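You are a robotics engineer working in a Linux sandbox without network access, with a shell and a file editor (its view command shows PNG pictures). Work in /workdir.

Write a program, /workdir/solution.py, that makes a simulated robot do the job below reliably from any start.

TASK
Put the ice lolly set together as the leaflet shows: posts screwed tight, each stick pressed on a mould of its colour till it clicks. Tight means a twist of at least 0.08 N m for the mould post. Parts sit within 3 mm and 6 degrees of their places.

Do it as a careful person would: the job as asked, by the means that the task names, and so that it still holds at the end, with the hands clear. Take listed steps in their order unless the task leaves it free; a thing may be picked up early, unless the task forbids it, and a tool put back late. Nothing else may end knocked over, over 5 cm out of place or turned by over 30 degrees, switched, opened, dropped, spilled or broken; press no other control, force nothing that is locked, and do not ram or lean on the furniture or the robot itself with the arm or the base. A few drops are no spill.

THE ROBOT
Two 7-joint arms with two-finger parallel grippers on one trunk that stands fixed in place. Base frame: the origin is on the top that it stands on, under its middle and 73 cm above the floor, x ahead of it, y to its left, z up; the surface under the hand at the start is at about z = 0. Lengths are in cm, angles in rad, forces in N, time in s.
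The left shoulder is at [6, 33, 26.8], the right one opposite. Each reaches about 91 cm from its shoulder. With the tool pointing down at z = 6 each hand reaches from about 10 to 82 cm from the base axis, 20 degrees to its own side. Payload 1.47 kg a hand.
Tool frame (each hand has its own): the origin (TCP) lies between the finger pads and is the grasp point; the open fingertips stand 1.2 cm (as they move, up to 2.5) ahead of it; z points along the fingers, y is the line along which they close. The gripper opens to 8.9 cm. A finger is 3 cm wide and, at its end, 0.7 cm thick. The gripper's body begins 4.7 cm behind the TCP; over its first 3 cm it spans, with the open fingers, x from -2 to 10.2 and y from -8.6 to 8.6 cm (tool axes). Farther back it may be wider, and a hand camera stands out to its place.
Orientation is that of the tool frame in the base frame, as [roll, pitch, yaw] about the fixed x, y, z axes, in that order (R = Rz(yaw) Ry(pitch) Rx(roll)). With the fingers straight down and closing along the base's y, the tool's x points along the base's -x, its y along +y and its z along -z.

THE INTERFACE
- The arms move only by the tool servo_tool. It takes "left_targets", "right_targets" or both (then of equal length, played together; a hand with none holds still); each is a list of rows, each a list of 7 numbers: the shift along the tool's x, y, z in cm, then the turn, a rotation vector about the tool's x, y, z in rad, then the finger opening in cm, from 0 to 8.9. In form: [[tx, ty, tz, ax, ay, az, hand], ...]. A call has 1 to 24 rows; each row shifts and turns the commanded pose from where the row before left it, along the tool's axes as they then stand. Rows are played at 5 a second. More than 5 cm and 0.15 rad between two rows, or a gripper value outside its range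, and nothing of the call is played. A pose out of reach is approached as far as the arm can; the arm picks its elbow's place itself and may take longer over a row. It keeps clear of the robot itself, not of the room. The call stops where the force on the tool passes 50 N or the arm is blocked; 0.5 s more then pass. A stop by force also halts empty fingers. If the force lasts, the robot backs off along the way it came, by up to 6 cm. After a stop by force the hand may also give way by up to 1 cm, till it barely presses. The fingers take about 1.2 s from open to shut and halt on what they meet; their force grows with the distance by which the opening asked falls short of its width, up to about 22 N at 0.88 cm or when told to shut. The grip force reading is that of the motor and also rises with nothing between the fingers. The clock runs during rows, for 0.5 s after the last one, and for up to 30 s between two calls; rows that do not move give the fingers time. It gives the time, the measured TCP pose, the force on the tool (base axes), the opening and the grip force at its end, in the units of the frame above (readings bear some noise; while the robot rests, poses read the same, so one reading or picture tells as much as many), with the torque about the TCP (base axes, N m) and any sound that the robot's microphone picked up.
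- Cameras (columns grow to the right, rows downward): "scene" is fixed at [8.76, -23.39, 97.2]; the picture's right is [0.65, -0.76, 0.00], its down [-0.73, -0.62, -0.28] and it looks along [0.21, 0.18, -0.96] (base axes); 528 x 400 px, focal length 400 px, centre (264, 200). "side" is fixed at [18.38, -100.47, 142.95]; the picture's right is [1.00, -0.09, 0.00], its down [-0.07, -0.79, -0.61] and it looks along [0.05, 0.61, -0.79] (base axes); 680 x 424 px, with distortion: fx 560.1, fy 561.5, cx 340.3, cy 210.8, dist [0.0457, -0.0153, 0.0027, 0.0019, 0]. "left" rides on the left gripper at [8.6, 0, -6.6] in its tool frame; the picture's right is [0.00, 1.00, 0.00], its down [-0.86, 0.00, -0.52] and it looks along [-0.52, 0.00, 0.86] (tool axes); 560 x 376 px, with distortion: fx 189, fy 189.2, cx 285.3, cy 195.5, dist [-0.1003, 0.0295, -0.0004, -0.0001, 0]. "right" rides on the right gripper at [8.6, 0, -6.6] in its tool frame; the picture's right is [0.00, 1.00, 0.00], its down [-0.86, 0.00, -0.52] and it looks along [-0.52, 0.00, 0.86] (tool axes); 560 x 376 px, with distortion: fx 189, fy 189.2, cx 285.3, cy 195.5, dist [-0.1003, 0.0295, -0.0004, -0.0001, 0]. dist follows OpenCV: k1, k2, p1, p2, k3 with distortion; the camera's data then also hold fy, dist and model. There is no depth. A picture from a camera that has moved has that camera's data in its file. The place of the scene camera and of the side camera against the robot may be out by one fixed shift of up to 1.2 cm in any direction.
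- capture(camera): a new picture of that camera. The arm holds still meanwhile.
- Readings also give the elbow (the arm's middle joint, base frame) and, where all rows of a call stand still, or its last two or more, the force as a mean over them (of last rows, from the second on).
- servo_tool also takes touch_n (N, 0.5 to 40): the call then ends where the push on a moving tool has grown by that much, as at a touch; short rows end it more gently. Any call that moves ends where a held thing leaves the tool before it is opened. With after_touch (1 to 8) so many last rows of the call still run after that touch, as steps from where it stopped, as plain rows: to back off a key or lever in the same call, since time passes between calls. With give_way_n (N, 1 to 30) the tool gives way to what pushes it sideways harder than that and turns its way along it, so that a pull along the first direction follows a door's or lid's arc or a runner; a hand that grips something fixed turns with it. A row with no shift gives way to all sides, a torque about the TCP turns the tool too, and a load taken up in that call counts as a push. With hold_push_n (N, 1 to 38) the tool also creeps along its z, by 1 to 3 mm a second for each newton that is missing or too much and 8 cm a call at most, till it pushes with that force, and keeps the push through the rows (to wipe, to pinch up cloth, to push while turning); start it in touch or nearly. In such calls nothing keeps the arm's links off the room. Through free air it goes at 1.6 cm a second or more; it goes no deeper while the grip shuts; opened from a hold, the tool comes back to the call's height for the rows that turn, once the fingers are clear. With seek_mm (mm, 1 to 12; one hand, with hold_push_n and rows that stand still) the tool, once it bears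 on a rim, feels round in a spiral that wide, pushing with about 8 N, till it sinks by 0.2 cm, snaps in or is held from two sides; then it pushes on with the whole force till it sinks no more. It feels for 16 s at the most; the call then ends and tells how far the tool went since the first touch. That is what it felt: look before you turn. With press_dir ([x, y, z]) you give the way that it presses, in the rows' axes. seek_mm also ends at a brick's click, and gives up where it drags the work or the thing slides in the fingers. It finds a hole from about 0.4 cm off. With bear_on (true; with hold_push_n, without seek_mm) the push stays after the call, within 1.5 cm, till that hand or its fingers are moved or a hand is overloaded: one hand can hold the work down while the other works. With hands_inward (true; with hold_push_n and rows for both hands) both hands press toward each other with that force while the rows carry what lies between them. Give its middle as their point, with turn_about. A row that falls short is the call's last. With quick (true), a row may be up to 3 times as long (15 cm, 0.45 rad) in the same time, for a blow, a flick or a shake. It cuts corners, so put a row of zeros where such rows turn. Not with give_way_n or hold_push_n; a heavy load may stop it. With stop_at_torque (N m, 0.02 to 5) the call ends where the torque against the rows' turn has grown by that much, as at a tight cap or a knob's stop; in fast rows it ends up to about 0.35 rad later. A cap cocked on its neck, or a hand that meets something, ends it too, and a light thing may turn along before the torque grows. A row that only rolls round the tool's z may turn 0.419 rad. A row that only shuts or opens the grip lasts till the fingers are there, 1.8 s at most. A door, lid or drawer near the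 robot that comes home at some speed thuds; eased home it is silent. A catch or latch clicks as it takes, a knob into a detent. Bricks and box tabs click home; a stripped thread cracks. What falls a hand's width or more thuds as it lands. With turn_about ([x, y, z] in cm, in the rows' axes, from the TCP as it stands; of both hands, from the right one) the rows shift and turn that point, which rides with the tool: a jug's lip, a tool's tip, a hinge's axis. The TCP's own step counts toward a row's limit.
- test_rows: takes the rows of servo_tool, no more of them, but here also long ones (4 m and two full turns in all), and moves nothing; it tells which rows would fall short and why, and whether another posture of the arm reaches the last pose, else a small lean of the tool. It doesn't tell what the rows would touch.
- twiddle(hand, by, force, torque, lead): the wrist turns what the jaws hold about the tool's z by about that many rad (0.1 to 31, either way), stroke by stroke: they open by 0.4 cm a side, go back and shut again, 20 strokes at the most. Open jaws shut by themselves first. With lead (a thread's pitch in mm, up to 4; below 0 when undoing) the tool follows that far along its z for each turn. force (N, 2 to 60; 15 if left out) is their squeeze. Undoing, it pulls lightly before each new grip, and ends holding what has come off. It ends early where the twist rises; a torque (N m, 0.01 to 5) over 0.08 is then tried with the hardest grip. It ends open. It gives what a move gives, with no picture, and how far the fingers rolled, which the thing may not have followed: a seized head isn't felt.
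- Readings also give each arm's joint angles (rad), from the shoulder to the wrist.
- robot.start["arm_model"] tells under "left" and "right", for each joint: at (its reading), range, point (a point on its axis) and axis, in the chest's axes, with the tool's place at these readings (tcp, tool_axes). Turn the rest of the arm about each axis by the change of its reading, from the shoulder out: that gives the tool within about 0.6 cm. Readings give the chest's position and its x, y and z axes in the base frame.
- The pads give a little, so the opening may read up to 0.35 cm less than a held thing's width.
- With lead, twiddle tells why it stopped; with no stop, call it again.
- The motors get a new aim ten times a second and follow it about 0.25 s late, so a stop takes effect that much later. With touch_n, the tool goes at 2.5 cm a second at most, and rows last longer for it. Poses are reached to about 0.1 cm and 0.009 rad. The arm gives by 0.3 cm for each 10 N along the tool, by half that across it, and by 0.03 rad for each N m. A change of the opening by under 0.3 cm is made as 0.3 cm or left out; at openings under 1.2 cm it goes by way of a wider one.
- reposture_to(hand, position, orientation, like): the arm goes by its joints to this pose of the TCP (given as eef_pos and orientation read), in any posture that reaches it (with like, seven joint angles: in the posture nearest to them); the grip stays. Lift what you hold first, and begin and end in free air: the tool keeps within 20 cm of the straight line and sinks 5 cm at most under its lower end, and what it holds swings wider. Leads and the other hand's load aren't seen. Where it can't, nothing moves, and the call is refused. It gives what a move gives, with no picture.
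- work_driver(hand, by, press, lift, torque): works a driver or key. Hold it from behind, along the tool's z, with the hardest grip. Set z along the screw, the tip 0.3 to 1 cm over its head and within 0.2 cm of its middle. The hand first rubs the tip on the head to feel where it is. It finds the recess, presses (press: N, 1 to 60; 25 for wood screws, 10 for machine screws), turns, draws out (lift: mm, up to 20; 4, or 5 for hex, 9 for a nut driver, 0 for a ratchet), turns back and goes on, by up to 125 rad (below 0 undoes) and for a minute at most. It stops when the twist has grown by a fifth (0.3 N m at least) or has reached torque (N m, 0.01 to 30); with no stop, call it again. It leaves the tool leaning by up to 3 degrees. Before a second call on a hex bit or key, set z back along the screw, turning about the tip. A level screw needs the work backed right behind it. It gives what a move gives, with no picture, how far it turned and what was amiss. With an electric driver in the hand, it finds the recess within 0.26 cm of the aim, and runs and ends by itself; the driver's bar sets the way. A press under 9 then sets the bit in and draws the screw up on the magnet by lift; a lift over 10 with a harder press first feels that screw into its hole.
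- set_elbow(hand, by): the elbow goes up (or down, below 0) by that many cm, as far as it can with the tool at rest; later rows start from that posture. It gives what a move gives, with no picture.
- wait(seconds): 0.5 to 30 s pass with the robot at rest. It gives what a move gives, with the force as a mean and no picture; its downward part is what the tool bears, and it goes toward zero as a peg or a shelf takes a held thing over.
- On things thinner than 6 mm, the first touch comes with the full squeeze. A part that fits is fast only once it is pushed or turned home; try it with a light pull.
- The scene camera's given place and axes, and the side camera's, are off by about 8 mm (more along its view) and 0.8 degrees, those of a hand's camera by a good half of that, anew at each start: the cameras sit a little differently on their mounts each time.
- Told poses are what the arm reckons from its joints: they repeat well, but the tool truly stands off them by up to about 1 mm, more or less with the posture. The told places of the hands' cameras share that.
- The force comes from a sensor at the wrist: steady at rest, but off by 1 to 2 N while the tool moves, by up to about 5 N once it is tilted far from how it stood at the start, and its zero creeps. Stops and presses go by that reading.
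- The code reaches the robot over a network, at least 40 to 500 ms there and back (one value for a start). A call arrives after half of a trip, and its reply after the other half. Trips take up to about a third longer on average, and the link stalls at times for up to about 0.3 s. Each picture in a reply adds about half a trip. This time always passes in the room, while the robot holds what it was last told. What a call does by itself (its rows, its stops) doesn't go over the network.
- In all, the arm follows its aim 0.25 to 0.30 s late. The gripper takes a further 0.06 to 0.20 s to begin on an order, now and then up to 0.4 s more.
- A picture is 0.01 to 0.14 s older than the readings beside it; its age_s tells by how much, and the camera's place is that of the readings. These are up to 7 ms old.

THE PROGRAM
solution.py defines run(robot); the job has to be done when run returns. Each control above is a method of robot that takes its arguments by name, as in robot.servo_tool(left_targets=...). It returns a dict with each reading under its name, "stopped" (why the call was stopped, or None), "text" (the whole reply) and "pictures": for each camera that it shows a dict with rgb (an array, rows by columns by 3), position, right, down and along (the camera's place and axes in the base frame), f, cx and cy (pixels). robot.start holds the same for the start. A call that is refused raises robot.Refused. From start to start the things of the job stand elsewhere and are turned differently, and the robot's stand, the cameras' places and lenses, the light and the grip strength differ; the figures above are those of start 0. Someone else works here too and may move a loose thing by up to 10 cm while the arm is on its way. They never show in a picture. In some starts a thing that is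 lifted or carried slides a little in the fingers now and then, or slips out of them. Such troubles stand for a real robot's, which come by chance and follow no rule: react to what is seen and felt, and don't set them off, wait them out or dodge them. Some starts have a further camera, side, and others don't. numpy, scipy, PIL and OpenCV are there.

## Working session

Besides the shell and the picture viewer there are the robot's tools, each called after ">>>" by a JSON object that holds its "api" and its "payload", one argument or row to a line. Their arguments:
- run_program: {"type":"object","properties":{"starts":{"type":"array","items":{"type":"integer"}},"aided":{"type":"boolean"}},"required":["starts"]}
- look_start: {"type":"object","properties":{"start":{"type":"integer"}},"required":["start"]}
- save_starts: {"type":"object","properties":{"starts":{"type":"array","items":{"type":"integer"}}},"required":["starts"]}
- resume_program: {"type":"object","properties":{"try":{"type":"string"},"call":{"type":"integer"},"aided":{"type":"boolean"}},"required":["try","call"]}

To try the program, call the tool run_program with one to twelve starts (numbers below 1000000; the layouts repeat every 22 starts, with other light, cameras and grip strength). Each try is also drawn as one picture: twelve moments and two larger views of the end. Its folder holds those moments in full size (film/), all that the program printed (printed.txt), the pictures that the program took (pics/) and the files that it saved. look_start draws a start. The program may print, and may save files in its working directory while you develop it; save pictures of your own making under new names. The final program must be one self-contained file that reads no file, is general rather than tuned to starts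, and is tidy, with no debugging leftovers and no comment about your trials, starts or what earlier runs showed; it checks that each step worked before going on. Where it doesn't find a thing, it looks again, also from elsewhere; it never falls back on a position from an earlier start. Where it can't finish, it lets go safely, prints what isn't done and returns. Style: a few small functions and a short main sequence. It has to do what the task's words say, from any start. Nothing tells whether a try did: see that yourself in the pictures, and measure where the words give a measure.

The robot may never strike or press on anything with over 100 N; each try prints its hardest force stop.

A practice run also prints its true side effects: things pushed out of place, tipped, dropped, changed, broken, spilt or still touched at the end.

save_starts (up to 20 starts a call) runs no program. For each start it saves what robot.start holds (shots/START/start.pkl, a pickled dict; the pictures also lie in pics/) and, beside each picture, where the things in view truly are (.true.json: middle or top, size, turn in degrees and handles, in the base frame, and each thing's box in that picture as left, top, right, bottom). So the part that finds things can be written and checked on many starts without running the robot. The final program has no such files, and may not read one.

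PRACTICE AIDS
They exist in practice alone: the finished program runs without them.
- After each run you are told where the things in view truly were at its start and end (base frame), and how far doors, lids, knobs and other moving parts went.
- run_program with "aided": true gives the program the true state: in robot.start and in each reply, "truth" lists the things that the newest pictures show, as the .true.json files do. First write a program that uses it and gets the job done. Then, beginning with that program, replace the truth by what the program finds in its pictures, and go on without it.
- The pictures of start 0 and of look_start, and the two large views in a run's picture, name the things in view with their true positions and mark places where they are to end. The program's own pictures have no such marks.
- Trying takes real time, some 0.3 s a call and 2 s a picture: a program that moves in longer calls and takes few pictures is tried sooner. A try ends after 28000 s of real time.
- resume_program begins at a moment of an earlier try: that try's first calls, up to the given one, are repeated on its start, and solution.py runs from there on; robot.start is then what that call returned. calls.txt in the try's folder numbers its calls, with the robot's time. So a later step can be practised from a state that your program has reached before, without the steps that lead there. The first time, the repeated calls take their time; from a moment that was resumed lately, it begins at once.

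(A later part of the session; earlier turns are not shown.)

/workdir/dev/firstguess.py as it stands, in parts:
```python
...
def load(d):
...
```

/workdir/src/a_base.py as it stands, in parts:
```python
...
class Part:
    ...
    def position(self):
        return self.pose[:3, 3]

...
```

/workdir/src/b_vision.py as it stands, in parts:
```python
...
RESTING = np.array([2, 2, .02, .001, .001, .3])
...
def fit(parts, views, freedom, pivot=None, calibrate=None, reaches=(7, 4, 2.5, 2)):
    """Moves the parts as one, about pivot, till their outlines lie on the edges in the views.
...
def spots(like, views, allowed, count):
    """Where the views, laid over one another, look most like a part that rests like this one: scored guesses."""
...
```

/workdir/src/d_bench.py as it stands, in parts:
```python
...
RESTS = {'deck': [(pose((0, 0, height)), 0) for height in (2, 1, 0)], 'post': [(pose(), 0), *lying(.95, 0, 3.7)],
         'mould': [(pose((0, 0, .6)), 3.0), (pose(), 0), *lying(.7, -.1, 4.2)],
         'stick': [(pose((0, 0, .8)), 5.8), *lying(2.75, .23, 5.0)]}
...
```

```bash
cd /workdir; cat src/a_base.py
```

```text
"""Puts the ice lolly set together: posts, deck, moulds, sticks.

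Lengths are in cm, angles in rad, forces in N. A pose is a 4 x 4 matrix in the robot's base frame.
A part's own frame has its origin under its middle, x along its length and z up.
"""
import functools
import itertools
from collections import namedtuple

import cv2
import numpy as np
from numpy.linalg import inv, norm
from scipy.spatial.transform import Rotation

# ------------------------------------------------------------------------------------ the set

# Each part is a few convex pieces, each piece a stack of rounded rectangles:
# (height, half length, half width, corner radius).
SHAPES = {
    'base': [[(0, 11.4, 5.55, 1.0), (1.0, 11.57, 5.8, 1.15)]],
    'post': [[(0, .95, .95, .94), (6.2, .95, .95, .94)], [(6.2, .48, .48, .47), (7.4, .35, .35, .34)]],
    'deck': [[(0, 11.4, 5.5, .05), (.4, 11.4, 5.5, .05)]],
    'mould': [[(0, 1.55, .7, .65), (6.0, 1.92, 1.1, 1.0)], [(6.0, 2.33, 1.3, 1.22), (6.3, 2.33, 1.3, 1.22)],
              [(6.3, 2.0, 1.1, .98), (8.4, 2.03, 1.12, .98)]],
    'stick': [[(0, .57, .15, .05), (5.6, .57, .15, .05)], [(5.65, 2.45, 1.33, 1.25), (6.05, 2.5, 1.38, 1.28)],
              [(6.05, .78, .39, .2), (10.2, .78, .39, .2)]],
}
# How a part is gripped: how far down it the fingertips reach, its width across and its width along.
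GRIPS = {'post': (4.0, 1.9, 1.9), 'deck': (-1.0, 2.9, None), 'mould': (6.55, 2.3, 4.05), 'stick': (6.35, .8, 1.6)}
SEAT_HEIGHTS = {'post': 0.8, 'deck': 7.0, 'mould': 1.4, 'stick': 4.2}
STUD_X, THREAD_PITCH, THREAD_ANGLE = 9.9, 0.2, 18.7
MAY_SHIFT, MAY_TURN = 0.3, np.radians(6)        # how far a part may sit off its place
# The leaflet's view from above, with x pointing to the robot's left.
SLOTS = [(colour, x, y) for colour, x in (('orange', 5.6), ('yellow', 0), ('purple', -5.6)) for y in (2.6, -2.6)]

# ------------------------------------------------------------------------------------ geometry

UP = np.array([0., 0., 1.])
DOWNWARD = np.diag([1., -1., -1., 1.])
Box = namedtuple('Box', 'pose halves rounding owner', defaults=(0, None))


class Trouble(Exception):
    """A step did not work."""


def pose(position=(0, 0, 0), turn=(0, 0, 0)):
    matrix = np.eye(4)
    matrix[:3, :3] = cv2.Rodrigues(np.array(turn, float))[0]
    matrix[:3, 3] = position
    return matrix


def upright(position, yaw):
    return pose(position, (0, 0, yaw))


def tool_pose(position, heading, lean=(0, 0, 0)):
    """Fingers down, the camera to the side of heading, the whole then tipped by lean."""
    return pose(position, lean) @ upright((0, 0, 0), heading) @ DOWNWARD


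def raised(matrix, height):
    return pose((0, 0, height)) @ matrix


def apply(matrix, points):
    return np.asarray(points) @ matrix[:3, :3].T + matrix[:3, 3]


def yaw_of(matrix):
    return np.arctan2(matrix[1, 0], matrix[0, 0])


def wrap(angle):
    return (angle + np.pi) % (2 * np.pi) - np.pi


def drift(before, after):
    """How far a part has gone between two poses, a turn of 0.15 rad counting as 1 cm."""
    step = inv(before) @ after
    return norm(step[:3, 3]) + Rotation.from_matrix(step[:3, :3]).magnitude() / 0.15


def ring(height, half_length, half_width, radius, per_corner=5):
    angles = np.concatenate([np.linspace(0, np.pi / 2, per_corner) + k * np.pi / 2 for k in range(4)])
    corners = np.repeat([[1, 1], [-1, 1], [-1, -1], [1, -1]], per_corner, axis=0)
    flat = corners * [half_length - radius, half_width - radius] + radius * np.c_[np.cos(angles), np.sin(angles)]
    return np.c_[flat, np.full(len(flat), height)]


PIECES = {kind: [np.vstack([ring(*r) for r in piece]) for piece in shape] for kind, shape in SHAPES.items()}
# What is outlined in a picture: convex bodies (1) and holes (-1).
OUTLINES = {kind: [(piece, 1) for piece in pieces] for kind, pieces in PIECES.items()}
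OUTLINES['deck'] = [(ring(.4, 11.4, 5.5, .02), 1)] + [(ring(.4, 2.05, 1.15, 1) + [x, y, 0], -1) for _, x, y in SLOTS]
OUTLINES['deck'] += [(ring(.4, .54, .54, .53) + [x, 0, 0], -1) for x in (STUD_X, -STUD_X)]


class Part:
    def __init__(self, kind, colour, where=None, rack=0.0):
        self.kind, self.colour, self.pose = kind, colour, where
        self.rack = rack                # the top of the rack that it was found in
        self.placed = kind == 'base'
        self.seat = None                # where it was put, in the base's frame

    def __str__(self):
        return f'{self.colour} {self.kind}'

    @property
    def position(self):
        return self.pose[:3, 3]

    @property
    def middle(self):
        return apply(self.pose, (0, 0, SHAPES[self.kind][-1][-1][0] / 2))

    @property
    def stands(self):
        """Whether it is upright; of the deck, whether it is borne clear of the table."""
        return self.points()[:, 2].min() > 1.7 if self.kind == 'deck' else self.pose[2, 2] > 0.99

    def points(self):
        return apply(self.pose, np.vstack(PIECES[self.kind]))

    def boxes(self):
        spans = [(piece.min(0), piece.max(0)) for piece in PIECES[self.kind]]
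        return [Box(self.pose @ pose((low + high) / 2), (high - low) / 2, 0, self) for low, high in spans]


# ------------------------------------------------------------------------------------ the arms

WRIST = 24.7        # from the wrist's axis to the TCP


def tip_reach(opening):
    """How far the fingertips stand ahead of the TCP; they swing forward as they close."""
    return np.sqrt(5.5 ** 2 - (opening / 2 - 0.9) ** 2) - 3.0


def hand_balls(opening):
    """The gripper as balls (x, y, z, radius) in the tool frame; the bulky parts have some room to spare."""
    tip, gap = tip_reach(opening), opening / 2
    finger = [(x, gap + .35, tip - .35, .35) for x in (-1.15, 0, 1.15)]
    finger += [(x, gap + .65, tip - back, .7) for x in (-.8, .8) for back in (1.6, 3, 4.2)]
    finger += [(0, gap + 1.8, tip - 5.6, 1.3), (0, 4.8 + opening / 3, -4.2 - opening / 4, 1.4),
               (0, 2.7, -5.8, 3.1), (0, 2, -9.5, 3.7), (-4.2, 1, -8.9, 2.3), (-4.2, 1, -10.2, 2.3)]
    middle = [(0, 0, -back, 5.0) for back in (14, 19, 25)] + [(8.9, 0, -7.2, 2.7), (5.5, 0, -10, 1.4)]
    return np.vstack([finger, np.array(finger) * [1, -1, 1, 1], middle])


class Arm:
    """One arm. It keeps count of the commanded pose, aim, since all rows are steps from that."""

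    def __init__(self, robot, side):
        self.robot, self.side, self.sign = robot, side, 1 if side == 'left' else -1
        self.shoulder = np.array([6, 33 * self.sign, 26.8])
        self.mount, self.white = np.zeros(6), np.full(3, 150, np.float32)
        self.load = self.held = self.source = None      # the part in the fingers, how it sits there, where it lay
        self.grasp = self.clicks = 0                    # the width of that part; how many clicks were heard
        self.read(robot.start)
        self.aim, self.opening = self.pose, min(self.width, 8.9)

    def read(self, reply):
        def value(name):
            return reply[f'{self.side}_{name}']
        self.pose = pose(value('eef_pos'), Rotation.from_euler('xyz', value('orientation')).as_rotvec())
        self.width, self.joints = value('grip_width'), value('joint angles')
        self.push, self.stopped, self.text = value('wrist_force')[2], reply['stopped'], reply['text']
        self.clicks += 'snap' in self.text

    @property
    def holds(self):
        return self.load is not None and abs(self.width - self.grasp) < 0.4

    def wrist(self, where):
        return where[:3, 3] - WRIST * where[:3, 2] - self.shoulder

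    def fold(self, where):
        """How far the wrist is from the ring about the shoulder that the folded arm comes to."""
        wrist = self.wrist(where)
        return np.hypot(max(norm(wrist[:2]) - 7.6, 0), wrist[2])

    def polar(self, where):
        """Radius, azimuth and height about the shoulder, the wrist's roll and the tool's lean."""
        axis = np.cross(where[:3, 2], UP)
        lean = axis * np.arctan2(norm(axis), -where[2, 2]) / max(norm(axis), 1e-9)
        (x, y, _), wrist = where[:3, 3] - self.shoulder, self.wrist(where)
        azimuth, plane = np.arctan2(y, x), np.arctan2(wrist[1], wrist[0])
        roll = wrap(yaw_of(pose(turn=-lean) @ where) - plane) + wrap(plane - azimuth)
        return np.array([np.hypot(x, y), azimuth, where[2, 3], roll, lean[0], lean[1]])

    def from_polar(self, radius, azimuth, height, roll=0, lean_x=0, lean_y=0):
        x, y = self.shoulder[:2] + radius * np.array([np.cos(azimuth), np.sin(azimuth)])
        return tool_pose((x, y, height), azimuth + roll, (lean_x, lean_y, 0))

    def parking(self):
        return self.from_polar(38, 0.95 * self.sign, 36, np.clip(self.polar(self.aim)[3], -1.6, 1.6))

    @property
    def parked(self):
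        return norm((self.parking() - self.aim)[:3, 3]) < 5

    def route(self, stops, pace=4.0):
        """Poses a row apart: round the shoulder, the wrist turning the way that its last joint allows."""
        here, poses = self.polar(self.aim), []
        here[3] += 2 * np.pi * np.round((self.sign * (self.joints[4] + self.joints[6]) - here[3]) / (2 * np.pi))
        for stop in stops:
            step = self.polar(stop) - here
            if abs(here[3] + step[3]) > 2.75:
                step[3] = wrap(step[3])
            length = norm([step[0], step[1] * max(here[0], here[0] + step[0]), step[2]])
            count = int(max(length / pace, (abs(step[1] + step[3]) + norm(step[4:])) / 0.14)) + 1
            poses += [self.from_polar(*(here + step * (k + 1) / count)) for k in range(count)] + [stop]
            here = here + step
        return poses

    def rows(self, poses):
        steps = [inv(a) @ b for a, b in zip([self.aim] + poses, poses)]
        return [[*map(float, step[:3, 3]), *map(float, Rotation.from_matrix(step[:3, :3]).as_rotvec()),
                 float(self.opening)] for step in steps]

    def can_follow(self, stops):
        poses = self.route(stops)
        rows = self.rows(poses[::-(len(poses) // 24 + 1)][::-1])
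        return 'fall short' not in self.robot.test_rows(**{self.side + '_targets': rows})['text']

    def servo(self, poses, **options):
        self.read(self.robot.servo_tool(**{self.side + '_targets': self.rows(poses)}, **options))
        halted = self.stopped or 'out of reach' in self.text
        self.aim = self.pose if halted or 'hold_push_n' in options else poses[-1]
        if self.load and not self.holds:
            raise Trouble(f'the {self.load} has slipped')
        return halted

    def play(self, poses, **options):
        """Runs through the poses and tells whether it ended early: by a stop that the options ask for, or the reach."""
        for first in range(0, len(poses), 24):
            if self.servo(poses[first:first + 24], **options):
                if self.stopped and not (options and ' asked' in self.stopped):
                    raise Trouble(f'the {self.side} arm was halted: {self.stopped}')
                return True
        return False

    def move(self, *stops, slack=0.6):
        for stop in stops:
            if self.play(self.route([stop])):
                self.shift_elbow(-5 if self.joints[3] > 3 else 20)      # a folded arm gets nearer with its elbow out
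                self.play(self.route([stop]))
            miss = self.pose[:3, 3] - stop[:3, 3]
            if norm(miss) > slack:
                self.aim = self.pose
                raise Trouble(f'the {self.side} arm fell short by {norm(miss):.1f} cm')
        self.aim = pose(0.3 * (self.pose - self.aim)[:3, 3]) @ self.aim

    def lower(self, depth, touch, step=0.5):
        """Goes straight down by depth, and tells whether it ended sooner, as at a push of touch newtons."""
        count = int(depth / step) + 1
        return self.play([raised(self.aim, -depth * (k + 1) / count) for k in range(count)], touch_n=touch)

    def seek(self, width_mm):
        """Feels round for the hole whose rim the part in the fingers bears on."""
        self.servo([self.aim] * 4, hold_push_n=12, seek_mm=width_mm, press_dir=(-self.aim[2, :3]).tolist())

    def grip(self, opening):
        self.opening = opening
        self.play([self.aim])

    def shift_elbow(self, by):
        self.read(self.robot.set_elbow(hand=self.side, by=by))
        self.aim = self.pose

    def settle(self, where):
        """Goes by the joints to this pose, in an ordinary elbow-up posture."""
        _, azimuth, _, roll, _, _ = self.polar(where)
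        like = [-self.sign * azimuth, -0.3, 0, 2.0, 0, 1.3, self.sign * roll]
        self.read(self.robot.reposture_to(
            hand=self.side, position=where[:3, 3].tolist(), like=[float(q) for q in like],
            orientation=Rotation.from_matrix(where[:3, :3]).as_euler('xyz').tolist()))
        self.aim = self.pose

    def balls(self, where=None, opening=None):
        balls = hand_balls(self.opening if opening is None else opening)
        return np.c_[apply(self.aim if where is None else where, balls[:, :3]), balls[:, 3]]
```

```bash
cd /workdir; cat src/e_job.py
```

```text
# ------------------------------------------------------------------------------------ the job

# From how high above its seat a part is lowered, to where, with what push, and below which height it is in.
ENTRIES = {'post': (2.0, -0.2, 6, 0.74), 'deck': (2.0, -0.4, 3.5, 0.45), 'mould': (6.8, -0.5, 3.5, 0.9),
           'stick': (6.4, 4.3, 3.5, 4.9)}
STUD_TOP = 1.03     # how far above its seat a post is that stands on the top of its stud
PECKS = [(radius * np.cos(angle), radius * np.sin(angle))
         for radius, count in ((0, 1), (0.24, 6), (0.45, 12)) for angle in 2 * np.pi * np.arange(count) / count]
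# Tool poses, in the base's frame, that rest both open fingertips on the deck's left end; the flattest come first.
DECK_HOLDS = [upright((10.15 + 2 * turn, 0, 7.4), turn) @ tool_pose((0, 0, 0), 0, (0, lean, 0))
              @ pose((-1.5, 0, -tip_reach(8.9))) for lean in (0.9, 0.72, 0.55) for turn in (0, -0.28)]


def stroke(rest, confirming):
    """For a post with this angle of its thread left: how far to turn it, how far to push and the turn of a row."""
    if rest > 2.8:
        return rest - 2.7, 0.35, 0.4
    if rest > 0.3:      # the push keeps the light base from turning along
        return rest + 0.6, 0.7, 0.1
    return 0.25 if confirming else 1, 0.9, 0.1


class Job(Bench):
    lost = True         # whether the table has to be looked over before going on
    turned = 0.0        # how far the post in hand is screwed on

    def hands(self):
        return [self.right] if self.steadying else self.arms

    def nearer_arm(self):
        return min(self.arms, key=lambda arm: norm(self.base.position - arm.shoulder))

    def options(self, part, start, goals):
        """The ways to take the part from start to one of the goals, the easiest first."""
        ghost, found = Part(part.kind, part.colour, start), []
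        for arm in self.hands():
            room, around = self.room(arm, part), self.room(arm, part, self.base)    # the tray's floor will be felt
            covered = part.kind == 'post' and not ghost.stands and around.gaps(core(ghost) + 1.3 * UP).min() < 0.6
            for pick, width, cost in [] if covered else grasps(ghost):
                cost += strain(arm, pick, width + 1.4, around) + 0.3 * arm.parked
                if cost < np.inf and not ghost.stands and around.gap(arm.balls(raised(pick, 1.5), width + 1.4)) < 0:
                    continue
                for goal in goals if cost < np.inf else []:
                    place = goal @ inv(start) @ pick
                    (reach, _, _, roll, _, _), source = arm.polar(place), arm.polar(pick)
                    total = cost + strain(arm, place, width + 1.0, room) + 0.1 * abs(roll - source[3])
                    way = norm((goal - start)[:2, 3])
                    total += 2 * (way > 1) + (0.02 * (reach + source[0]) + 0.3 * way) * (part.kind == 'post')
                    found += [(total, arm, pick, width, place, goal)] if total < np.inf else []
        return [option[1:] for option in sorted(found, key=lambda option: option[0])]

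    def plan(self, part, goals):
        """The easiest way that the arm can follow: the arm, the grip, its width and the goal."""
        refused = []
        for arm, pick, width, place, goal in self.options(part, part.pose, goals):
            if len(refused) > 150 or any(pick is other for other in refused):
                continue
            self.make_way(arm)
            if abs(arm.joints[2]) > 0.8:
                arm.shift_elbow(20)
            if not arm.can_follow([raised(pick, 8), pick]):
                refused.append(pick)
            elif not arm.can_follow([raised(pick, 8), raised(place, 7), place]):
                refused.append(place)
            else:
                return arm, pick, width, goal
        return None

    def approach(self, part, goals):
        """Brings a hand over the part and looks, anew if the part is not quite where it was thought."""
        for _ in range(4):
            if not (plan := self.plan(part, goals)):
                break
            arm, pick, width, goal = plan
            arm.opening, before = width + 1.4, part.pose
            freedom = ROUND if part.kind == 'post' and part.stands else RESTING
            if fit([part], [self.look(arm, raised(pick, 8))], freedom) < SEEN:
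                break
            if drift(before, part.pose) < 1:
                return arm, part.pose @ inv(before) @ pick, width, goal
        raise Trouble(f'the {part} cannot be taken where it was')

    def pinch(self, arm, part, width):
        """Shuts the fingers on the part, which centres it between them."""
        arm.grip(0)
        if abs(arm.width - width) > 0.4:
            raise Trouble(f'the {part} is not in the fingers')
        aside = apply(inv(arm.pose) @ part.pose, (0, 0, max(GRIPS[part.kind][0], 0)))[1]
        part.pose = pose(-aside * arm.pose[:3, 1]) @ part.pose

    def pinch_across(self, arm, post, width):
        """Centres the post at right angles to the grip that follows, if there is room for that."""
        pick, room = arm.aim, self.room(arm, post)
        sweeps = [[pick @ pose(turn=(0, 0, way * np.pi * k / 8)) for k in range(1, 5)] for way in (1, -1)]
        cost, sweep = min(((sum(strain(arm, at, width + 1.4, room) for at in sweep), sweep) for sweep in sweeps),
                          key=lambda entry: entry[0])
        if cost < np.inf:
            arm.play(sweep + sweep[-1:])
            self.pinch(arm, post, width)
            arm.grip(width + 1.4)
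            arm.play(sweep[-2::-1] + [pick, pick])

    def take(self, part, goals):
        """Grips the part, and returns the arm and the goal that it has chosen, in the base's frame."""
        arm, pick, width, goal = self.approach(part, goals)
        leeway = 0 if part.stands else 0.6          # beside a lying part the fingertips go down till they touch
        arm.move(raised(pick, 4))
        if arm.lower(4 + leeway, 4, 0.5 - leeway / 2) and arm.pose[2, 3] > pick[2, 3] + leeway + 0.1:
            raise Trouble(f'the fingers met something on the way to the {part}')
        if part.kind == 'post' and part.stands:
            self.pinch_across(arm, part, width)
        self.pinch(arm, part, width)
        arm.load, arm.grasp, arm.source, arm.held = part, arm.width, part.pose, inv(arm.pose) @ part.pose
        self.pending, part.rack = (part, inv(self.base.pose) @ goal), 0
        return arm, self.pending[1]

    def offset(self, arm, seat):
        """Where the held part is, seen from its seat."""
        return (inv(self.base.pose @ seat) @ arm.pose @ arm.held)[:3, 3]

    def entered(self, arm):
        part, seat = self.pending
        offset = self.offset(arm, seat)
        return norm(offset[:2]) < 0.7 and offset[2] < ENTRIES[part.kind][-1]

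    def regard(self, arm, view):
        """Sees whether the held part has slid in the fingers."""
        part, before = arm.load, arm.load.pose
        freedom = [.15, .15, 1, .02, .02, .005] if part is self.deck else [.03, .03, 1, .005, .005, .005]
        quality = fit([part], [view], np.array(freedom), pivot=pose(arm.pose[:3, 3]), reaches=(12, 7, 4, 2.5, 2))
        if quality > SEEN and (part is self.deck or drift(before, part.pose) > 0.38):
            arm.held = inv(arm.pose) @ part.pose

    def line_up(self, arm, seat, height):
        """Carries the held part to this height over its seat, checking both by sight."""
        if arm.load is self.deck:       # it will hide the base
            self.track(self.look(arm, raised(arm.aim, 9)))
        for _ in range(3):
            view = self.look(arm, raised(self.base.pose @ seat @ inv(arm.held), height + 1))
            self.regard(arm, view)
            if arm.load is self.deck or self.track(view):
                return arm.move(raised(self.base.pose @ seat @ inv(arm.held), height))
        raise Trouble('the set does not stay put')

    def enter(self, arm, seat):
        """Lowers the held part into its seat; where it meets a rim, it is lifted and tried at the spots round about."""
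        part = arm.load
        height, depth, push, _ = ENTRIES[part.kind]
        self.turned = self.left.clicks = self.right.clicks = 0
        self.line_up(arm, seat, height)
        level = rim = STUD_TOP
        for x, y in PECKS:
            if x or y:
                height = level + 0.35
                arm.play([raised(arm.aim, 0.35), *[pose((x, y, height)) @ self.base.pose @ seat @ inv(arm.held)] * 2])
            arm.lower(height - depth, push, max(0.12, (height - depth) / 17))
            level = self.offset(arm, seat)[2]
            rim = max(rim, level)
            if part.kind == 'post' and level < rim - 0.06 and not self.entered(arm):    # on the stud's chamfer
                arm.seek(2)
            if self.entered(arm):
                return
        if part.kind == 'post':         # it may have slid and caught the thread, and would then drag the base along
            arm.load = None
        raise Trouble(f'the {part} does not go into its place')

    def put_down(self, arm, where, height):
        part = arm.load
        self.travel(arm, raised(where @ inv(arm.held), height))
        arm.lower(height + 0.5, 3, height / 15)
        part.pose = where
        self.let_go(arm)

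    def let_go(self, arm):
        arm.load = None
        arm.servo([arm.pose])
        arm.grip(min(8.9, arm.width + 1.1))
        arm.move(raised(arm.aim, 7), slack=3)

    def finish(self, arm, part, seat):
        """Lets go and looks. A post's twist and a stick's click have told already; the rest must be seen in place."""
        part.pose, part.seat, part.placed, self.sights = self.base.pose @ seat, seat, True, []
        self.let_go(arm)
        view = self.look(arm)
        self.track(view)
        if part.kind in ('deck', 'mould') and match([part], [view]) < 0.2:
            part.placed = False
            raise Trouble(f'the {part} does not sit in its place')

    def clear_of_shoulder(self, arm):
        """The least move of the base, within the room it has, that spares both arms a pose folded too tightly."""
        rim = ring(1.9, *SHAPES['base'][0][-1][1:], 2)
        rim = np.vstack([rim + share * (np.roll(rim, 1, axis=0) - rim) for share in np.arange(0, 1, 0.1)])
        room = self.room(arm, self.base, own_column=False)

        def cost(move):
            where = pose((*move[:2], 0)) @ self.base.pose @ upright((0, 0, 0), move[2])
            studs = apply(where, [(STUD_X, 0, 0), (-STUD_X, 0, 0)]) - arm.shoulder
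            excess = [20.5 - norm(studs[:, :2], axis=1).min(), 14 - self.left.fold(where @ DECK_HOLDS[0]),
                      -room.gaps(apply(where, rim), 0.8).min()]
            return np.maximum(excess, 0) @ [4, 0.7, 8] + norm(move * [1, 1, 8])

        moves = np.array(list(itertools.product(np.arange(0, 4.1, .5), range(-2, 3), np.arange(-.3, .31, .05))))
        moves = moves[abs(moves[:, 2]) < 0.1 * norm(moves[:, :2], axis=1) + 0.01]      # it turns only as it slides
        *shift, turn = min(moves, key=cost)
        return pose((*shift, 0)) @ self.base.pose @ upright((0, 0, 0), turn)

    def slide_base(self):
        """Where the base lies too near a shoulder, two fingertips on it draw it out a little."""
        arm = self.nearer_arm()
        for _ in range(3):
            goal, room = self.clear_of_shoulder(arm), self.room(arm, self.base)
            if drift(self.base.pose, goal) < 1.2:
                return
            holds = [tool_pose((x, -2.5, 0.5), -np.pi / 2, (lean, 0, 0)) @ pose((-1.5, 0, -tip_reach(8.9)))
                     for x in (0, 3, -3) for lean in (0.1, 0.2, 0.3)]
            hold = min(holds, key=lambda h: sum(strain(arm, at @ h, 8.9, room) for at in (self.base.pose, goal)))
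            self.make_way(arm)
            arm.opening = 8.9
            self.travel(arm, raised(self.base.pose @ hold, 1.5))
            if not arm.lower(2.5, 4):
                raise Trouble('the base is not felt where it was')
            arm.play(arm.route([goal @ inv(self.base.pose) @ raised(arm.aim, -0.1)], 0.4))
            self.base.pose = goal
            self.track(self.look(arm, raised(arm.aim, 12)))

    def screw(self, arm, post):
        """Turns the post home, stroke by stroke, till the twist stops the hand, and then pulls it up once more."""
        (radius, azimuth, *_), height, room = arm.polar(arm.pose), arm.aim[2, 3], self.room(arm, post)
        height += self.turned * THREAD_PITCH / (2 * np.pi)

        def at(roll, push=0.0):
            return arm.from_polar(radius, azimuth, height - push - self.turned * THREAD_PITCH / (2 * np.pi), roll)

        def rolls(end, step):
            start = arm.polar(arm.aim)[3]
            return np.linspace(start, end, int(abs(end - start) / step) + 2)[1:]

        span, stops = 0.6, 0
        while span < 1.95 and all(strain(arm, at(side * (span + 0.2)), 3, room) < 9 for side in (1, -1)):
            span += 0.2
        for _ in range(int(16 / span) + 6):
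            start, rest = arm.polar(arm.aim)[3], THREAD_ANGLE - self.turned
            confirming = arm.stopped and rest <= 0.3
            turn, push, step = stroke(rest, confirming)
            end = min(max(start - turn, -span), start)
            arm.play([at(start, push)] * 2)
            arm.play([at(roll, push) for roll in rolls(end, step)], stop_at_torque=0.14)
            stops += bool(arm.stopped)
            now = arm.polar(arm.pose)[3]
            self.turned += start - now
            if confirming or (stops >= 2 and self.turned > THREAD_ANGLE / 2):
                return
            if now < 0.6 - span or self.turned > THREAD_ANGLE + 0.5:
                arm.play([at(now)])
                arm.grip(2.9)
                arm.play([at(roll) for roll in rolls(span, 0.41)])
                arm.grip(0)
                if abs(arm.width - GRIPS['post'][1]) > 0.4:
                    break
        raise Trouble(f'the {post} does not come tight')

    def steady(self):
        """Rests the left fingertips on the deck's end, which would tip when a stick is pressed."""
        arm = self.left
        holds = sorted((self.base.pose @ hold for hold in DECK_HOLDS), key=lambda hold: max(0, 12.5 - arm.fold(hold)))
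        radius, azimuth, *_ = arm.polar(holds[0])
        self.make_way(arm)
        arm.opening, ready = 8.9, arm.from_polar(max(radius - 6, 30), azimuth + 0.35, 28, 1.6)
        self.travel(arm, ready)
        arm.settle(ready)
        for hold in holds:
            if self.room(arm, self.deck).gap(arm.balls(hold)) > 0 and arm.can_follow([raised(hold, 8), hold]):
                self.travel(arm, raised(hold, 1.2))
                if not arm.lower(2, 3) or abs(arm.pose[2, 3] - hold[2, 3]) > 0.5:
                    raise Trouble('the deck is not felt where it was')
                arm.play([raised(arm.aim, -0.3)] * 2)
                self.steadying, self.sights = True, []
                return
        raise Trouble('the left hand cannot steady the deck')

    def press(self, arm, stick, seat):
        """Pushes the stick down, harder and harder, till it has clicked."""
        arm.lower(max(self.offset(arm, seat)[2], 0) + 0.9, 12, 0.25)
        if not (self.left.clicks or self.right.clicks):     # its plug may stand on the mould's rim
            arm.seek(4)
        while not (self.left.clicks or self.right.clicks):
            if arm.push > 42 or (inv(self.base.pose @ seat) @ arm.aim @ arm.held)[2, 3] < -2.5:
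                raise Trouble(f'the {stick} does not click')
            arm.play([raised(arm.aim, -0.2)] * 2)

    def places(self, part):
        return [self.base.pose @ seat for seat in self.seats(part)]

    def roll_out(self, post):
        """Rolls a post that lies where no grip can reach it toward the open, under the shut fingertips."""
        line, across, around = core(post), np.cross(post.pose[:3, 2], UP), Room(self.obstacles(self.right, [post])[1:])
        way = max(across, -across, key=lambda way: np.minimum(around.gaps(line + 1.5 * way + UP), 4).mean())
        ways, rooms = [], {arm: self.room(arm, post) for arm in self.arms}
        for arm, point, ahead, turn in itertools.product(self.arms, line[1:6], (-1, -.4, .2, .8), (0, np.pi)):
            start = tool_pose(point + ahead * way + (0.9 + tip_reach(0)) * UP, np.arctan2(way[1], way[0]) + turn)
            end = pose((3.4 - 2 * ahead) * way) @ start
            cost = sum(strain(arm, at, 0, rooms[arm]) for at in (start, end)) + 0.02 * arm.polar(start)[0]
            ways.append((cost + ahead + 0.1 * norm(point - line[3]), arm, start, end))
        cost, arm, start, end = min(ways, key=lambda entry: entry[0])
        if cost == np.inf:
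            raise Trouble(f'no hand can get at the {post}')
        self.make_way(arm)
        arm.opening = 0
        self.travel(arm, raised(start, 3))
        if arm.lower(3.6, 3, 0.25):
            arm.play([raised(arm.aim, -0.25)] * 2)
            arm.play(arm.route([end @ inv(start) @ arm.aim], 0.3))
        self.survey()

    def relay(self, part):
        """Sets the part down on a clear spot from where it can go on: upright if a hand can, else on its side."""
        goals, spots = self.places(part), self.clearings(part)
        for rest in [rest for rest, rack in RESTS[part.kind] if not rack and part is not self.deck][:-1]:
            rests = [upright(spot, yaw) @ rest for spot in spots for yaw in np.arange(8) * np.pi / 4]
            goals = [where for where in rests if self.options(part, where, goals)]
            if self.plan(part, goals):
                arm, goal = self.take(part, goals)
                return self.put_down(arm, self.base.pose @ goal, 2)
        if part.stands or part.kind != 'post':
            raise Trouble(f'no hand can take the {part} to its place')
        self.roll_out(part)

    def next_part(self, kind):
        """Of the parts that a hand can take to a seat: one half in, a fallen one, or the nearest to a shoulder."""
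        def effort(part):
            begun = min(norm((part.position - place[:3, 3])[:2]) for place in self.places(part)) < 1
            reach = min(norm((part.position - arm.shoulder)[:2]) for arm in self.arms)
            return not begun, part.stands, -part.position[1] if kind == 'post' else reach

        for _ in range(6):
            parts = sorted(self.loose(kind), key=effort)
            for part in parts if kind != 'post' or parts[0].stands else []:     # a post is screwed on from above
                if (kind != 'post' or part.stands) and self.plan(part, self.places(part)):
                    return part
            self.relay(parts[0])
        raise Trouble(f'no hand can take a {kind} to its place')

    def mount(self, kind):
        """Puts one more part of this kind into its place."""
        if kind == 'stick' and not self.steadying:
            self.steady()
        part = self.next_part(kind)
        arm, seat = self.take(part, self.places(part))
        if not self.entered(arm):
            self.enter(arm, seat)
        arm.load = None
        if kind == 'post':
            self.screw(arm, part)
        if kind == 'stick':
            self.press(arm, part, seat)
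        self.finish(arm, part, seat)

    def crooked(self, share):
        """Looks the whole set over, and returns the sticks that are off by more than this share of what they may be."""
        arm, sticks = self.nearer_arm(), [part for part in self.parts if part.kind == 'stick']
        self.make_way(arm)
        views = [self.look(arm, where) for where in self.round_deck(arm)]
        self.track(views[-1])
        fit(self.parts, views, RESTING, calibrate=arm, reaches=(4, 3, 2))
        for stick in sticks:
            fit([stick], views, RESTING)
        errors = [inv(self.base.pose @ stick.seat) @ stick.pose for stick in sticks]
        return [stick for stick, error in zip(sticks, errors)
                if norm(error[:2, 3]) > share * MAY_SHIFT or abs(yaw_of(error)) > share * MAY_TURN]

    def set_right(self, stick):
        """Grips a stick that is on its mould, and eases both into the middle of their slot."""
        seen = stick.pose
        arm, seat = self.take(stick, [self.base.pose @ stick.seat])
        along = (inv(stick.pose) @ seen)[0, 3]      # along the pads, the look from all sides is the more exact one
        arm.held = arm.held @ pose((along * (abs(along) < MAY_SHIFT), 0, 0))
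        for _ in range(5):
            arm.play([self.base.pose @ seat @ inv(arm.pose @ arm.held) @ arm.aim] * 2)
            if norm(self.offset(arm, seat)[:2]) < 0.04:
                break
        arm.load = None
        arm.grip(arm.width + 0.5)
        self.finish(arm, stick, seat)

    def straighten(self):
        """A click shakes the other moulds; any that has turned or slid in its slot is set right."""
        self.withdraw()
        for share in (0.5, 0.65, 0.8, 1):
            if not (crooked := self.crooked(share)):
                return
            for stick in crooked:
                self.set_right(stick)
        raise Trouble('a mould stays askew in its slot')

    def withdraw(self):
        """Puts back what is held and takes both hands out of the way."""
        for arm in self.arms[::-1]:
            arm.read(self.robot.wait(seconds=1))
            if arm.holds and not self.entered(arm):
                self.put_down(arm, arm.source, 6.5)
            elif arm.pose[2, 3] < 21:
                self.let_go(arm)
            arm.load = None
            self.park(arm)
        self.steadying = False

    def attempt(self, step, *arguments):
        """Does the step; after a mishap it looks the table over afresh and tries again."""
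        for _ in range(5):
            try:
                if self.lost:
                    self.withdraw()
                    self.survey()
                    self.lost = False
                return step(*arguments)
            except (Trouble, self.robot.Refused) as trouble:
                self.lost, why = True, trouble
        raise Trouble(why)

    def retire(self):
        """Ends the work with both hands empty and parked."""
        for _ in range(3):
            try:
                return self.withdraw()
            except (Trouble, self.robot.Refused) as trouble:
                why = trouble
        print(f'The hands are not parked, as {why}.')


def run(robot):
    job = Job(robot)
    try:
        job.attempt(job.slide_base)
        for kind in ('post', 'deck', 'mould', 'stick'):
            while job.loose(kind):
                job.attempt(job.mount, kind)
        job.attempt(job.straighten)
    except Trouble as why:
        print(f'Stopped, as {why}.', *(f'A {part} is not in place.' for part in job.parts if not part.placed))
    job.retire()
```

```bash
cd /workdir; cat src/c_plan.py
```

```text
# ------------------------------------------------------------------------------------ planning

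FIXTURES = [Box(pose((0, 0, -50)), (300, 300, 50)),                                       # the table
            Box(pose((1, 0, 5.2)), (8.2, 3.5, 5.2)), Box(pose((-1, 0, 20)), (3, 3, 20))]  # the trunk
# The ways to vary a grip: a tilt of the tool in the plane of the pads, or a shift across the fingers.
VARIANTS = [(0, 0), (0, 0.8), (0, -0.8), *((way * tilt, 0) for tilt in np.radians([10, 20, 32, 45, 58, 75, 90])
                                           for way in (1, -1))]


class Room:
    """Boxes that a hand has to keep clear of and that a camera cannot see through."""

    def __init__(self, boxes):
        frames, self.owners = inv([box.pose for box in boxes]), [box.owner for box in boxes]
        self.turns, self.shifts = frames[:, :3, :3].transpose(0, 2, 1), frames[:, None, :3, 3]
        self.halves = np.array([box.halves for box in boxes])[:, None]
        self.rounding = np.array([box.rounding for box in boxes])[:, None]

    def gaps(self, centres, radii=0):
        outside = np.maximum(np.abs(centres @ self.turns + self.shifts) - self.halves, 0)
        return (norm(outside, axis=2) - self.rounding).min(0) - radii

    def gap(self, balls):
        return self.gaps(balls[:, :3], balls[:, 3]).min()

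    def hides(self, eye, points, part):
        """Which of the part's points lie behind something else, as seen from eye."""
        start = eye[None] @ self.turns + self.shifts
        way = (points - eye) @ self.turns + 1e-9
        middle, half = -start / way, (self.halves + self.rounding[..., None] * 0.9) / np.abs(way)
        enter, leave = (middle - half).max(2), (middle + half).min(2)
        others = [owner is not part for owner in self.owners]
        return ((0 < enter) & (enter < np.minimum(leave, 0.995)))[others].any(0)


def holds_on(kind, stands):
    """Where the middle between the fingertips may be on a part, in its frame, with the width there and a cost."""
    lowest, across, along = GRIPS[kind]
    lowest = 0.15 if kind == 'deck' and not stands else lowest      # the base's rim may lie right under it
    count = 12 if kind == 'post' else 4
    straight = kind == 'deck' or (kind == 'post' and stands)
    for turn, (pitch, shift) in itertools.product(range(count), VARIANTS[:1] if straight else VARIANTS):
        width, heading = along if turn % 2 else across, 2 * np.pi * turn / count
        height = lowest + 1.5 * (np.cos(pitch) + abs(np.sin(pitch)))
        if width is not None:
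            tips = tool_pose((0, 0, height), heading) @ pose(turn=(0, pitch, 0)) @ pose((shift, 0, 1.5))
            yield tips, width, abs(shift) + 0.5 * (width != across)
        if kind == 'post' and not stands and pitch == 0:        # by its two ends
            for way in (1, -1):
                yield upright((0, 0, 3.7), heading) @ pose(turn=(way * np.pi / 2, 0, 0)) @ pose((shift, 0, .8)), 7.4, 3


def grasps(part):
    """Tool poses that would grip the part, each with the width between the pads and a cost."""
    floor = 0 if part.stands else part.points()[:, 2].min()
    for tips, width, cost in holds_on(part.kind, part.stands):
        tips = part.pose @ tips
        if tips[2, 2] < -0.5 and abs(tips[2, 1]) < 0.3:
            corner = apply(tips, [(x, y, 0) for x in (-1.5, 1.5) for y in (-width / 2, width / 2)])[:, 2].min()
            tool = raised(tips, max(0, floor + 0.15 - corner)) @ pose((0, 0, -tip_reach(width)))
            yield tool, width, cost + 2 * np.arccos(min(-tool[2, 2], 1))


def core(part):
    """Points along the part's axis."""
    return apply(part.pose, np.outer(np.linspace(0.5, SHAPES[part.kind][-1][-1][0] - 0.5, 8), UP))


def strain(arm, tool, opening, room):
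    """The cost of a tool pose: small where there is room and the joints are far from their ends."""
    wrist = arm.wrist(tool)
    stretch, fold = norm(wrist + 6 * UP), arm.fold(tool)
    if tool[2, 2] > -0.5 or stretch > 70.5 or fold < 10.5 or norm(wrist[:2]) < 13.5:
        return np.inf
    gap, to_other_shoulder = room.gap(arm.balls(tool, opening)), norm(tool[:2, 3] - arm.shoulder[:2] * [1, -1])
    excess = [0.4 - gap, stretch - 65, 13.5 - fold, abs(arm.polar(tool)[3]) - 2.4, 28 - to_other_shoulder]
    return np.maximum(excess, 0) @ [2, 0.3, 0.5, 3, 0.3] if gap > 0.05 else np.inf
```

```bash
cd /workdir; python - <<'E'
import cv2,numpy as np
ims=[cv2.imread(f'runs/082_start246/pics/{n}.png') for n in ('011_left','013_left','018_right','021_right')]
m=np.vstack([np.hstack(ims[:2]),np.hstack(ims[2:])]); cv2.imwrite('v/first246.png',cv2.resize(m,None,fx=1.4,fy=1.4,interpolation=cv2.INTER_CUBIC))
E
ls runs | wc -l; ls runs | tail -30
```

```text
221
074_start232
074_start233
074_start234
075_start229
076_start232
077_start235
077_start236
077_start237
077_start238
077_start239
077_start251
078_start230
078_start234
078_start237
079_start237
080_start234
081_start240
081_start241
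081_start242
081_start243
081_start244
081_start245
082_start246
082_start247
082_start248
082_start249
082_start250
082_start252
082_start253
082_start254
```

View /workdir/v/first246.png

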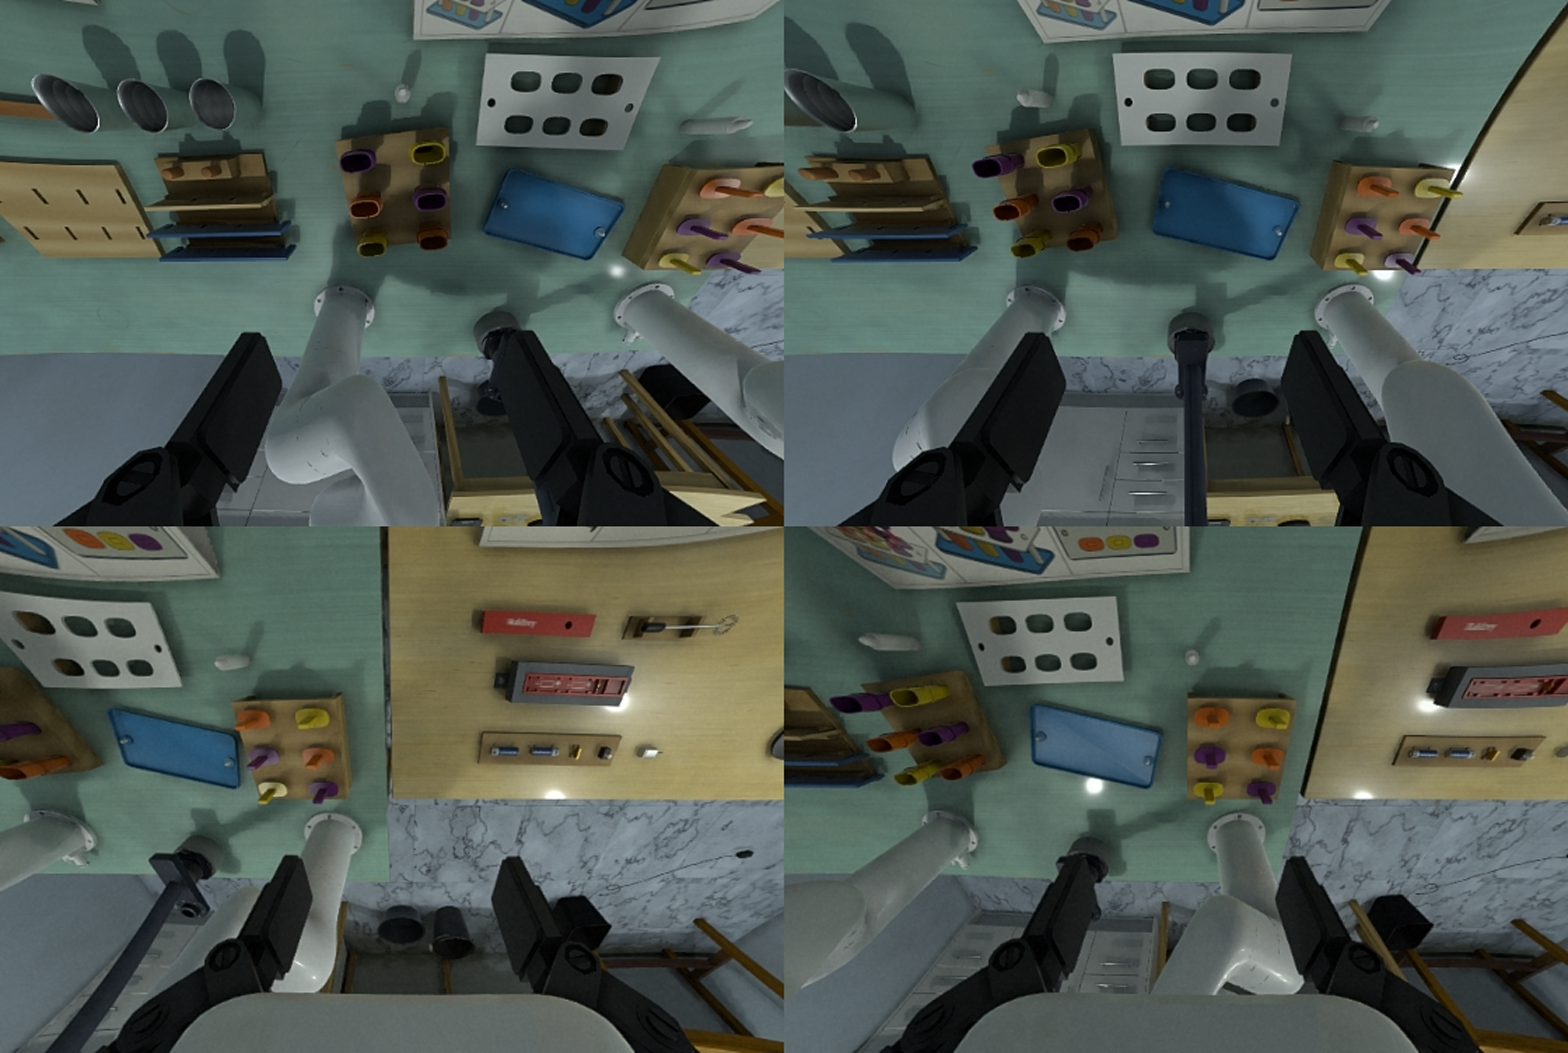

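```bash
cd /workdir; cat > dev/firstguess2.py <<'E'
import sys,time; sys.path.insert(0,'/workdir/dev')
from firstguess import *
import os
seen=set()
for d in sys.argv[1:]:
    s=d.split('start')[-1]
    if s in seen: continue
    try:
        fs=[f for f in sorted(glob.glob(d+'/pics/[0-9]*_*.png')) if '/000_' not in f][:4]
        if [f.split('_')[-1][:-4] for f in fs]!=['left','left','right','right']: continue
        arms,views=load(d)
        if min(v.told[2,3] for v in views)<40: continue
    except Exception as e: continue
    seen.add(s)
    by={a:[v for v in views if v.arm is a] for a in arms.values()}
    rows=[]
    t=time.time()
    for k,(sc,g) in enumerate(spots(Part('deck','white',*RESTS['deck'][0]),views,True,15)):
        p0=g.position[:2].copy()
        q=sum(fit([g],own,RESTING) for own in by.values()); rows.append((q,k,sc,p0,g.position[:2].copy()))
    o=sorted(rows,key=lambda r:-r[0]); b=o[0]
    other=[r for r in o if norm(r[4]-b[4])>2][0]
    print(d,'best q %.2f rank %d score %.2f'%b[:3],b[4],'| other q %.2f rank %d'%other[:2],other[4],'| top junk score %.2f'%max(r[2] for r in rows if norm(r[4]-b[4])>2),'%.1fs'%(time.time()-t),flush=True)
E
time python dev/firstguess2.py $(ls -d runs/* | sort -r) > dev/first_all.txt; sort -k4 -n dev/first_all.txt | head -30; echo; awk '$6>0' dev/first_all.txt; wc -l dev/first_all.txt
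```

```text
runs/081_start245 best q 1.21 rank 0 score 0.54 [ 43.3 -12.9] | other q 0.40 rank 7 [ 47.5 -13.2] | top junk score 0.53 0.8s
runs/077_start239 best q 1.31 rank 0 score 0.52 [40.  -1.9] | other q 0.24 rank 12 [42.2  0.6] | top junk score 0.45 1.1s
runs/077_start251 best q 1.33 rank 0 score 0.64 [43.  -9.5] | other q 0.40 rank 8 [47.6 -9.6] | top junk score 0.46 0.9s
runs/082_start254 best q 1.33 rank 0 score 0.58 [ 41.8 -29.3] | other q 0.23 rank 5 [ 51.  -29.6] | top junk score 0.46 0.9s
runs/082_start253 best q 1.38 rank 0 score 0.54 [41. -2.] | other q 0.38 rank 3 [45.  -1.2] | top junk score 0.44 0.9s
runs/081_start240 best q 1.40 rank 0 score 0.67 [43.5 -1.3] | other q 0.42 rank 1 [48.1 -1.3] | top junk score 0.53 0.9s
runs/081_start244 best q 1.40 rank 0 score 0.61 [39.4 -1.5] | other q 0.35 rank 4 [48.4 -3.6] | top junk score 0.46 0.9s
runs/077_start236 best q 1.43 rank 0 score 0.66 [38.  -9.9] | other q 0.27 rank 8 [ 47.  -10.6] | top junk score 0.48 0.9s
runs/081_start242 best q 1.44 rank 0 score 0.61 [42.3 -2.2] | other q 0.50 rank 3 [46.8 -2.3] | top junk score 0.47 0.8s
runs/082_start246 best q 1.44 rank 7 score 0.40 [42.4 -2. ] | other q 0.33 rank 4 [47.9 -1.6] | top junk score 0.49 0.9s
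runs/078_start230 best q 1.45 rank 0 score 0.59 [ 37.8 -35.7] | other q 0.21 rank 5 [43.8 41.3] | top junk score 0.55 1.3s
runs/082_start248 best q 1.45 rank 0 score 0.71 [ 44.1 -23.2] | other q 0.52 rank 1 [ 48.1 -23.5] | top junk score 0.60 1.3s
runs/081_start243 best q 1.48 rank 0 score 0.62 [42.9 -1.4] | other q 0.51 rank 1 [47.9 -1.6] | top junk score 0.50 0.9s
runs/078_start234 best q 1.49 rank 0 score 0.64 [43.  -0.8] | other q 0.87 rank 12 [43.  -6.3] | top junk score 0.49 0.9s
runs/077_start238 best q 1.50 rank 0 score 0.68 [ 40.9 -12.6] | other q 0.38 rank 14 [ 45.7 -12.8] | top junk score 0.46 1.1s
runs/078_start237 best q 1.51 rank 0 score 0.65 [43.7 -0.1] | other q 0.34 rank 1 [48.4 -0.3] | top junk score 0.65 0.9s
runs/082_start252 best q 1.51 rank 0 score 0.56 [ 37.3 -35.3] | other q 0.26 rank 11 [43.2 40.8] | top junk score 0.54 0.9s
runs/077_start235 best q 1.52 rank 0 score 0.52 [ 43.4 -11. ] | other q 0.52 rank 2 [ 47.4 -11.2] | top junk score 0.47 0.8s
runs/081_start241 best q 1.54 rank 0 score 0.58 [41.7 -9.6] | other q 0.49 rank 8 [47.1 -9.8] | top junk score 0.50 0.9s
runs/082_start249 best q 1.60 rank 0 score 0.69 [ 41.4 -23.3] | other q 0.51 rank 4 [ 46.8 -23.1] | top junk score 0.53 1.2s
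runs/082_start250 best q 1.62 rank 0 score 0.70 [ 43.6 -30.8] | other q 0.65 rank 1 [ 47.6 -30.9] | top junk score 0.55 0.9s
runs/082_start247 best q 1.68 rank 0 score 0.70 [ 41.1 -20. ] | other q 0.25 rank 4 [ 50.3 -20.2] | top junk score 0.50 0.8s

runs/082_start246 best q 1.44 rank 7 score 0.40 [42.4 -2. ] | other q 0.33 rank 4 [47.9 -1.6] | top junk score 0.49 0.9s
22 dev/first_all.txt
real	0m22.917s
user	0m22.943s
sys	0m0.108s
```

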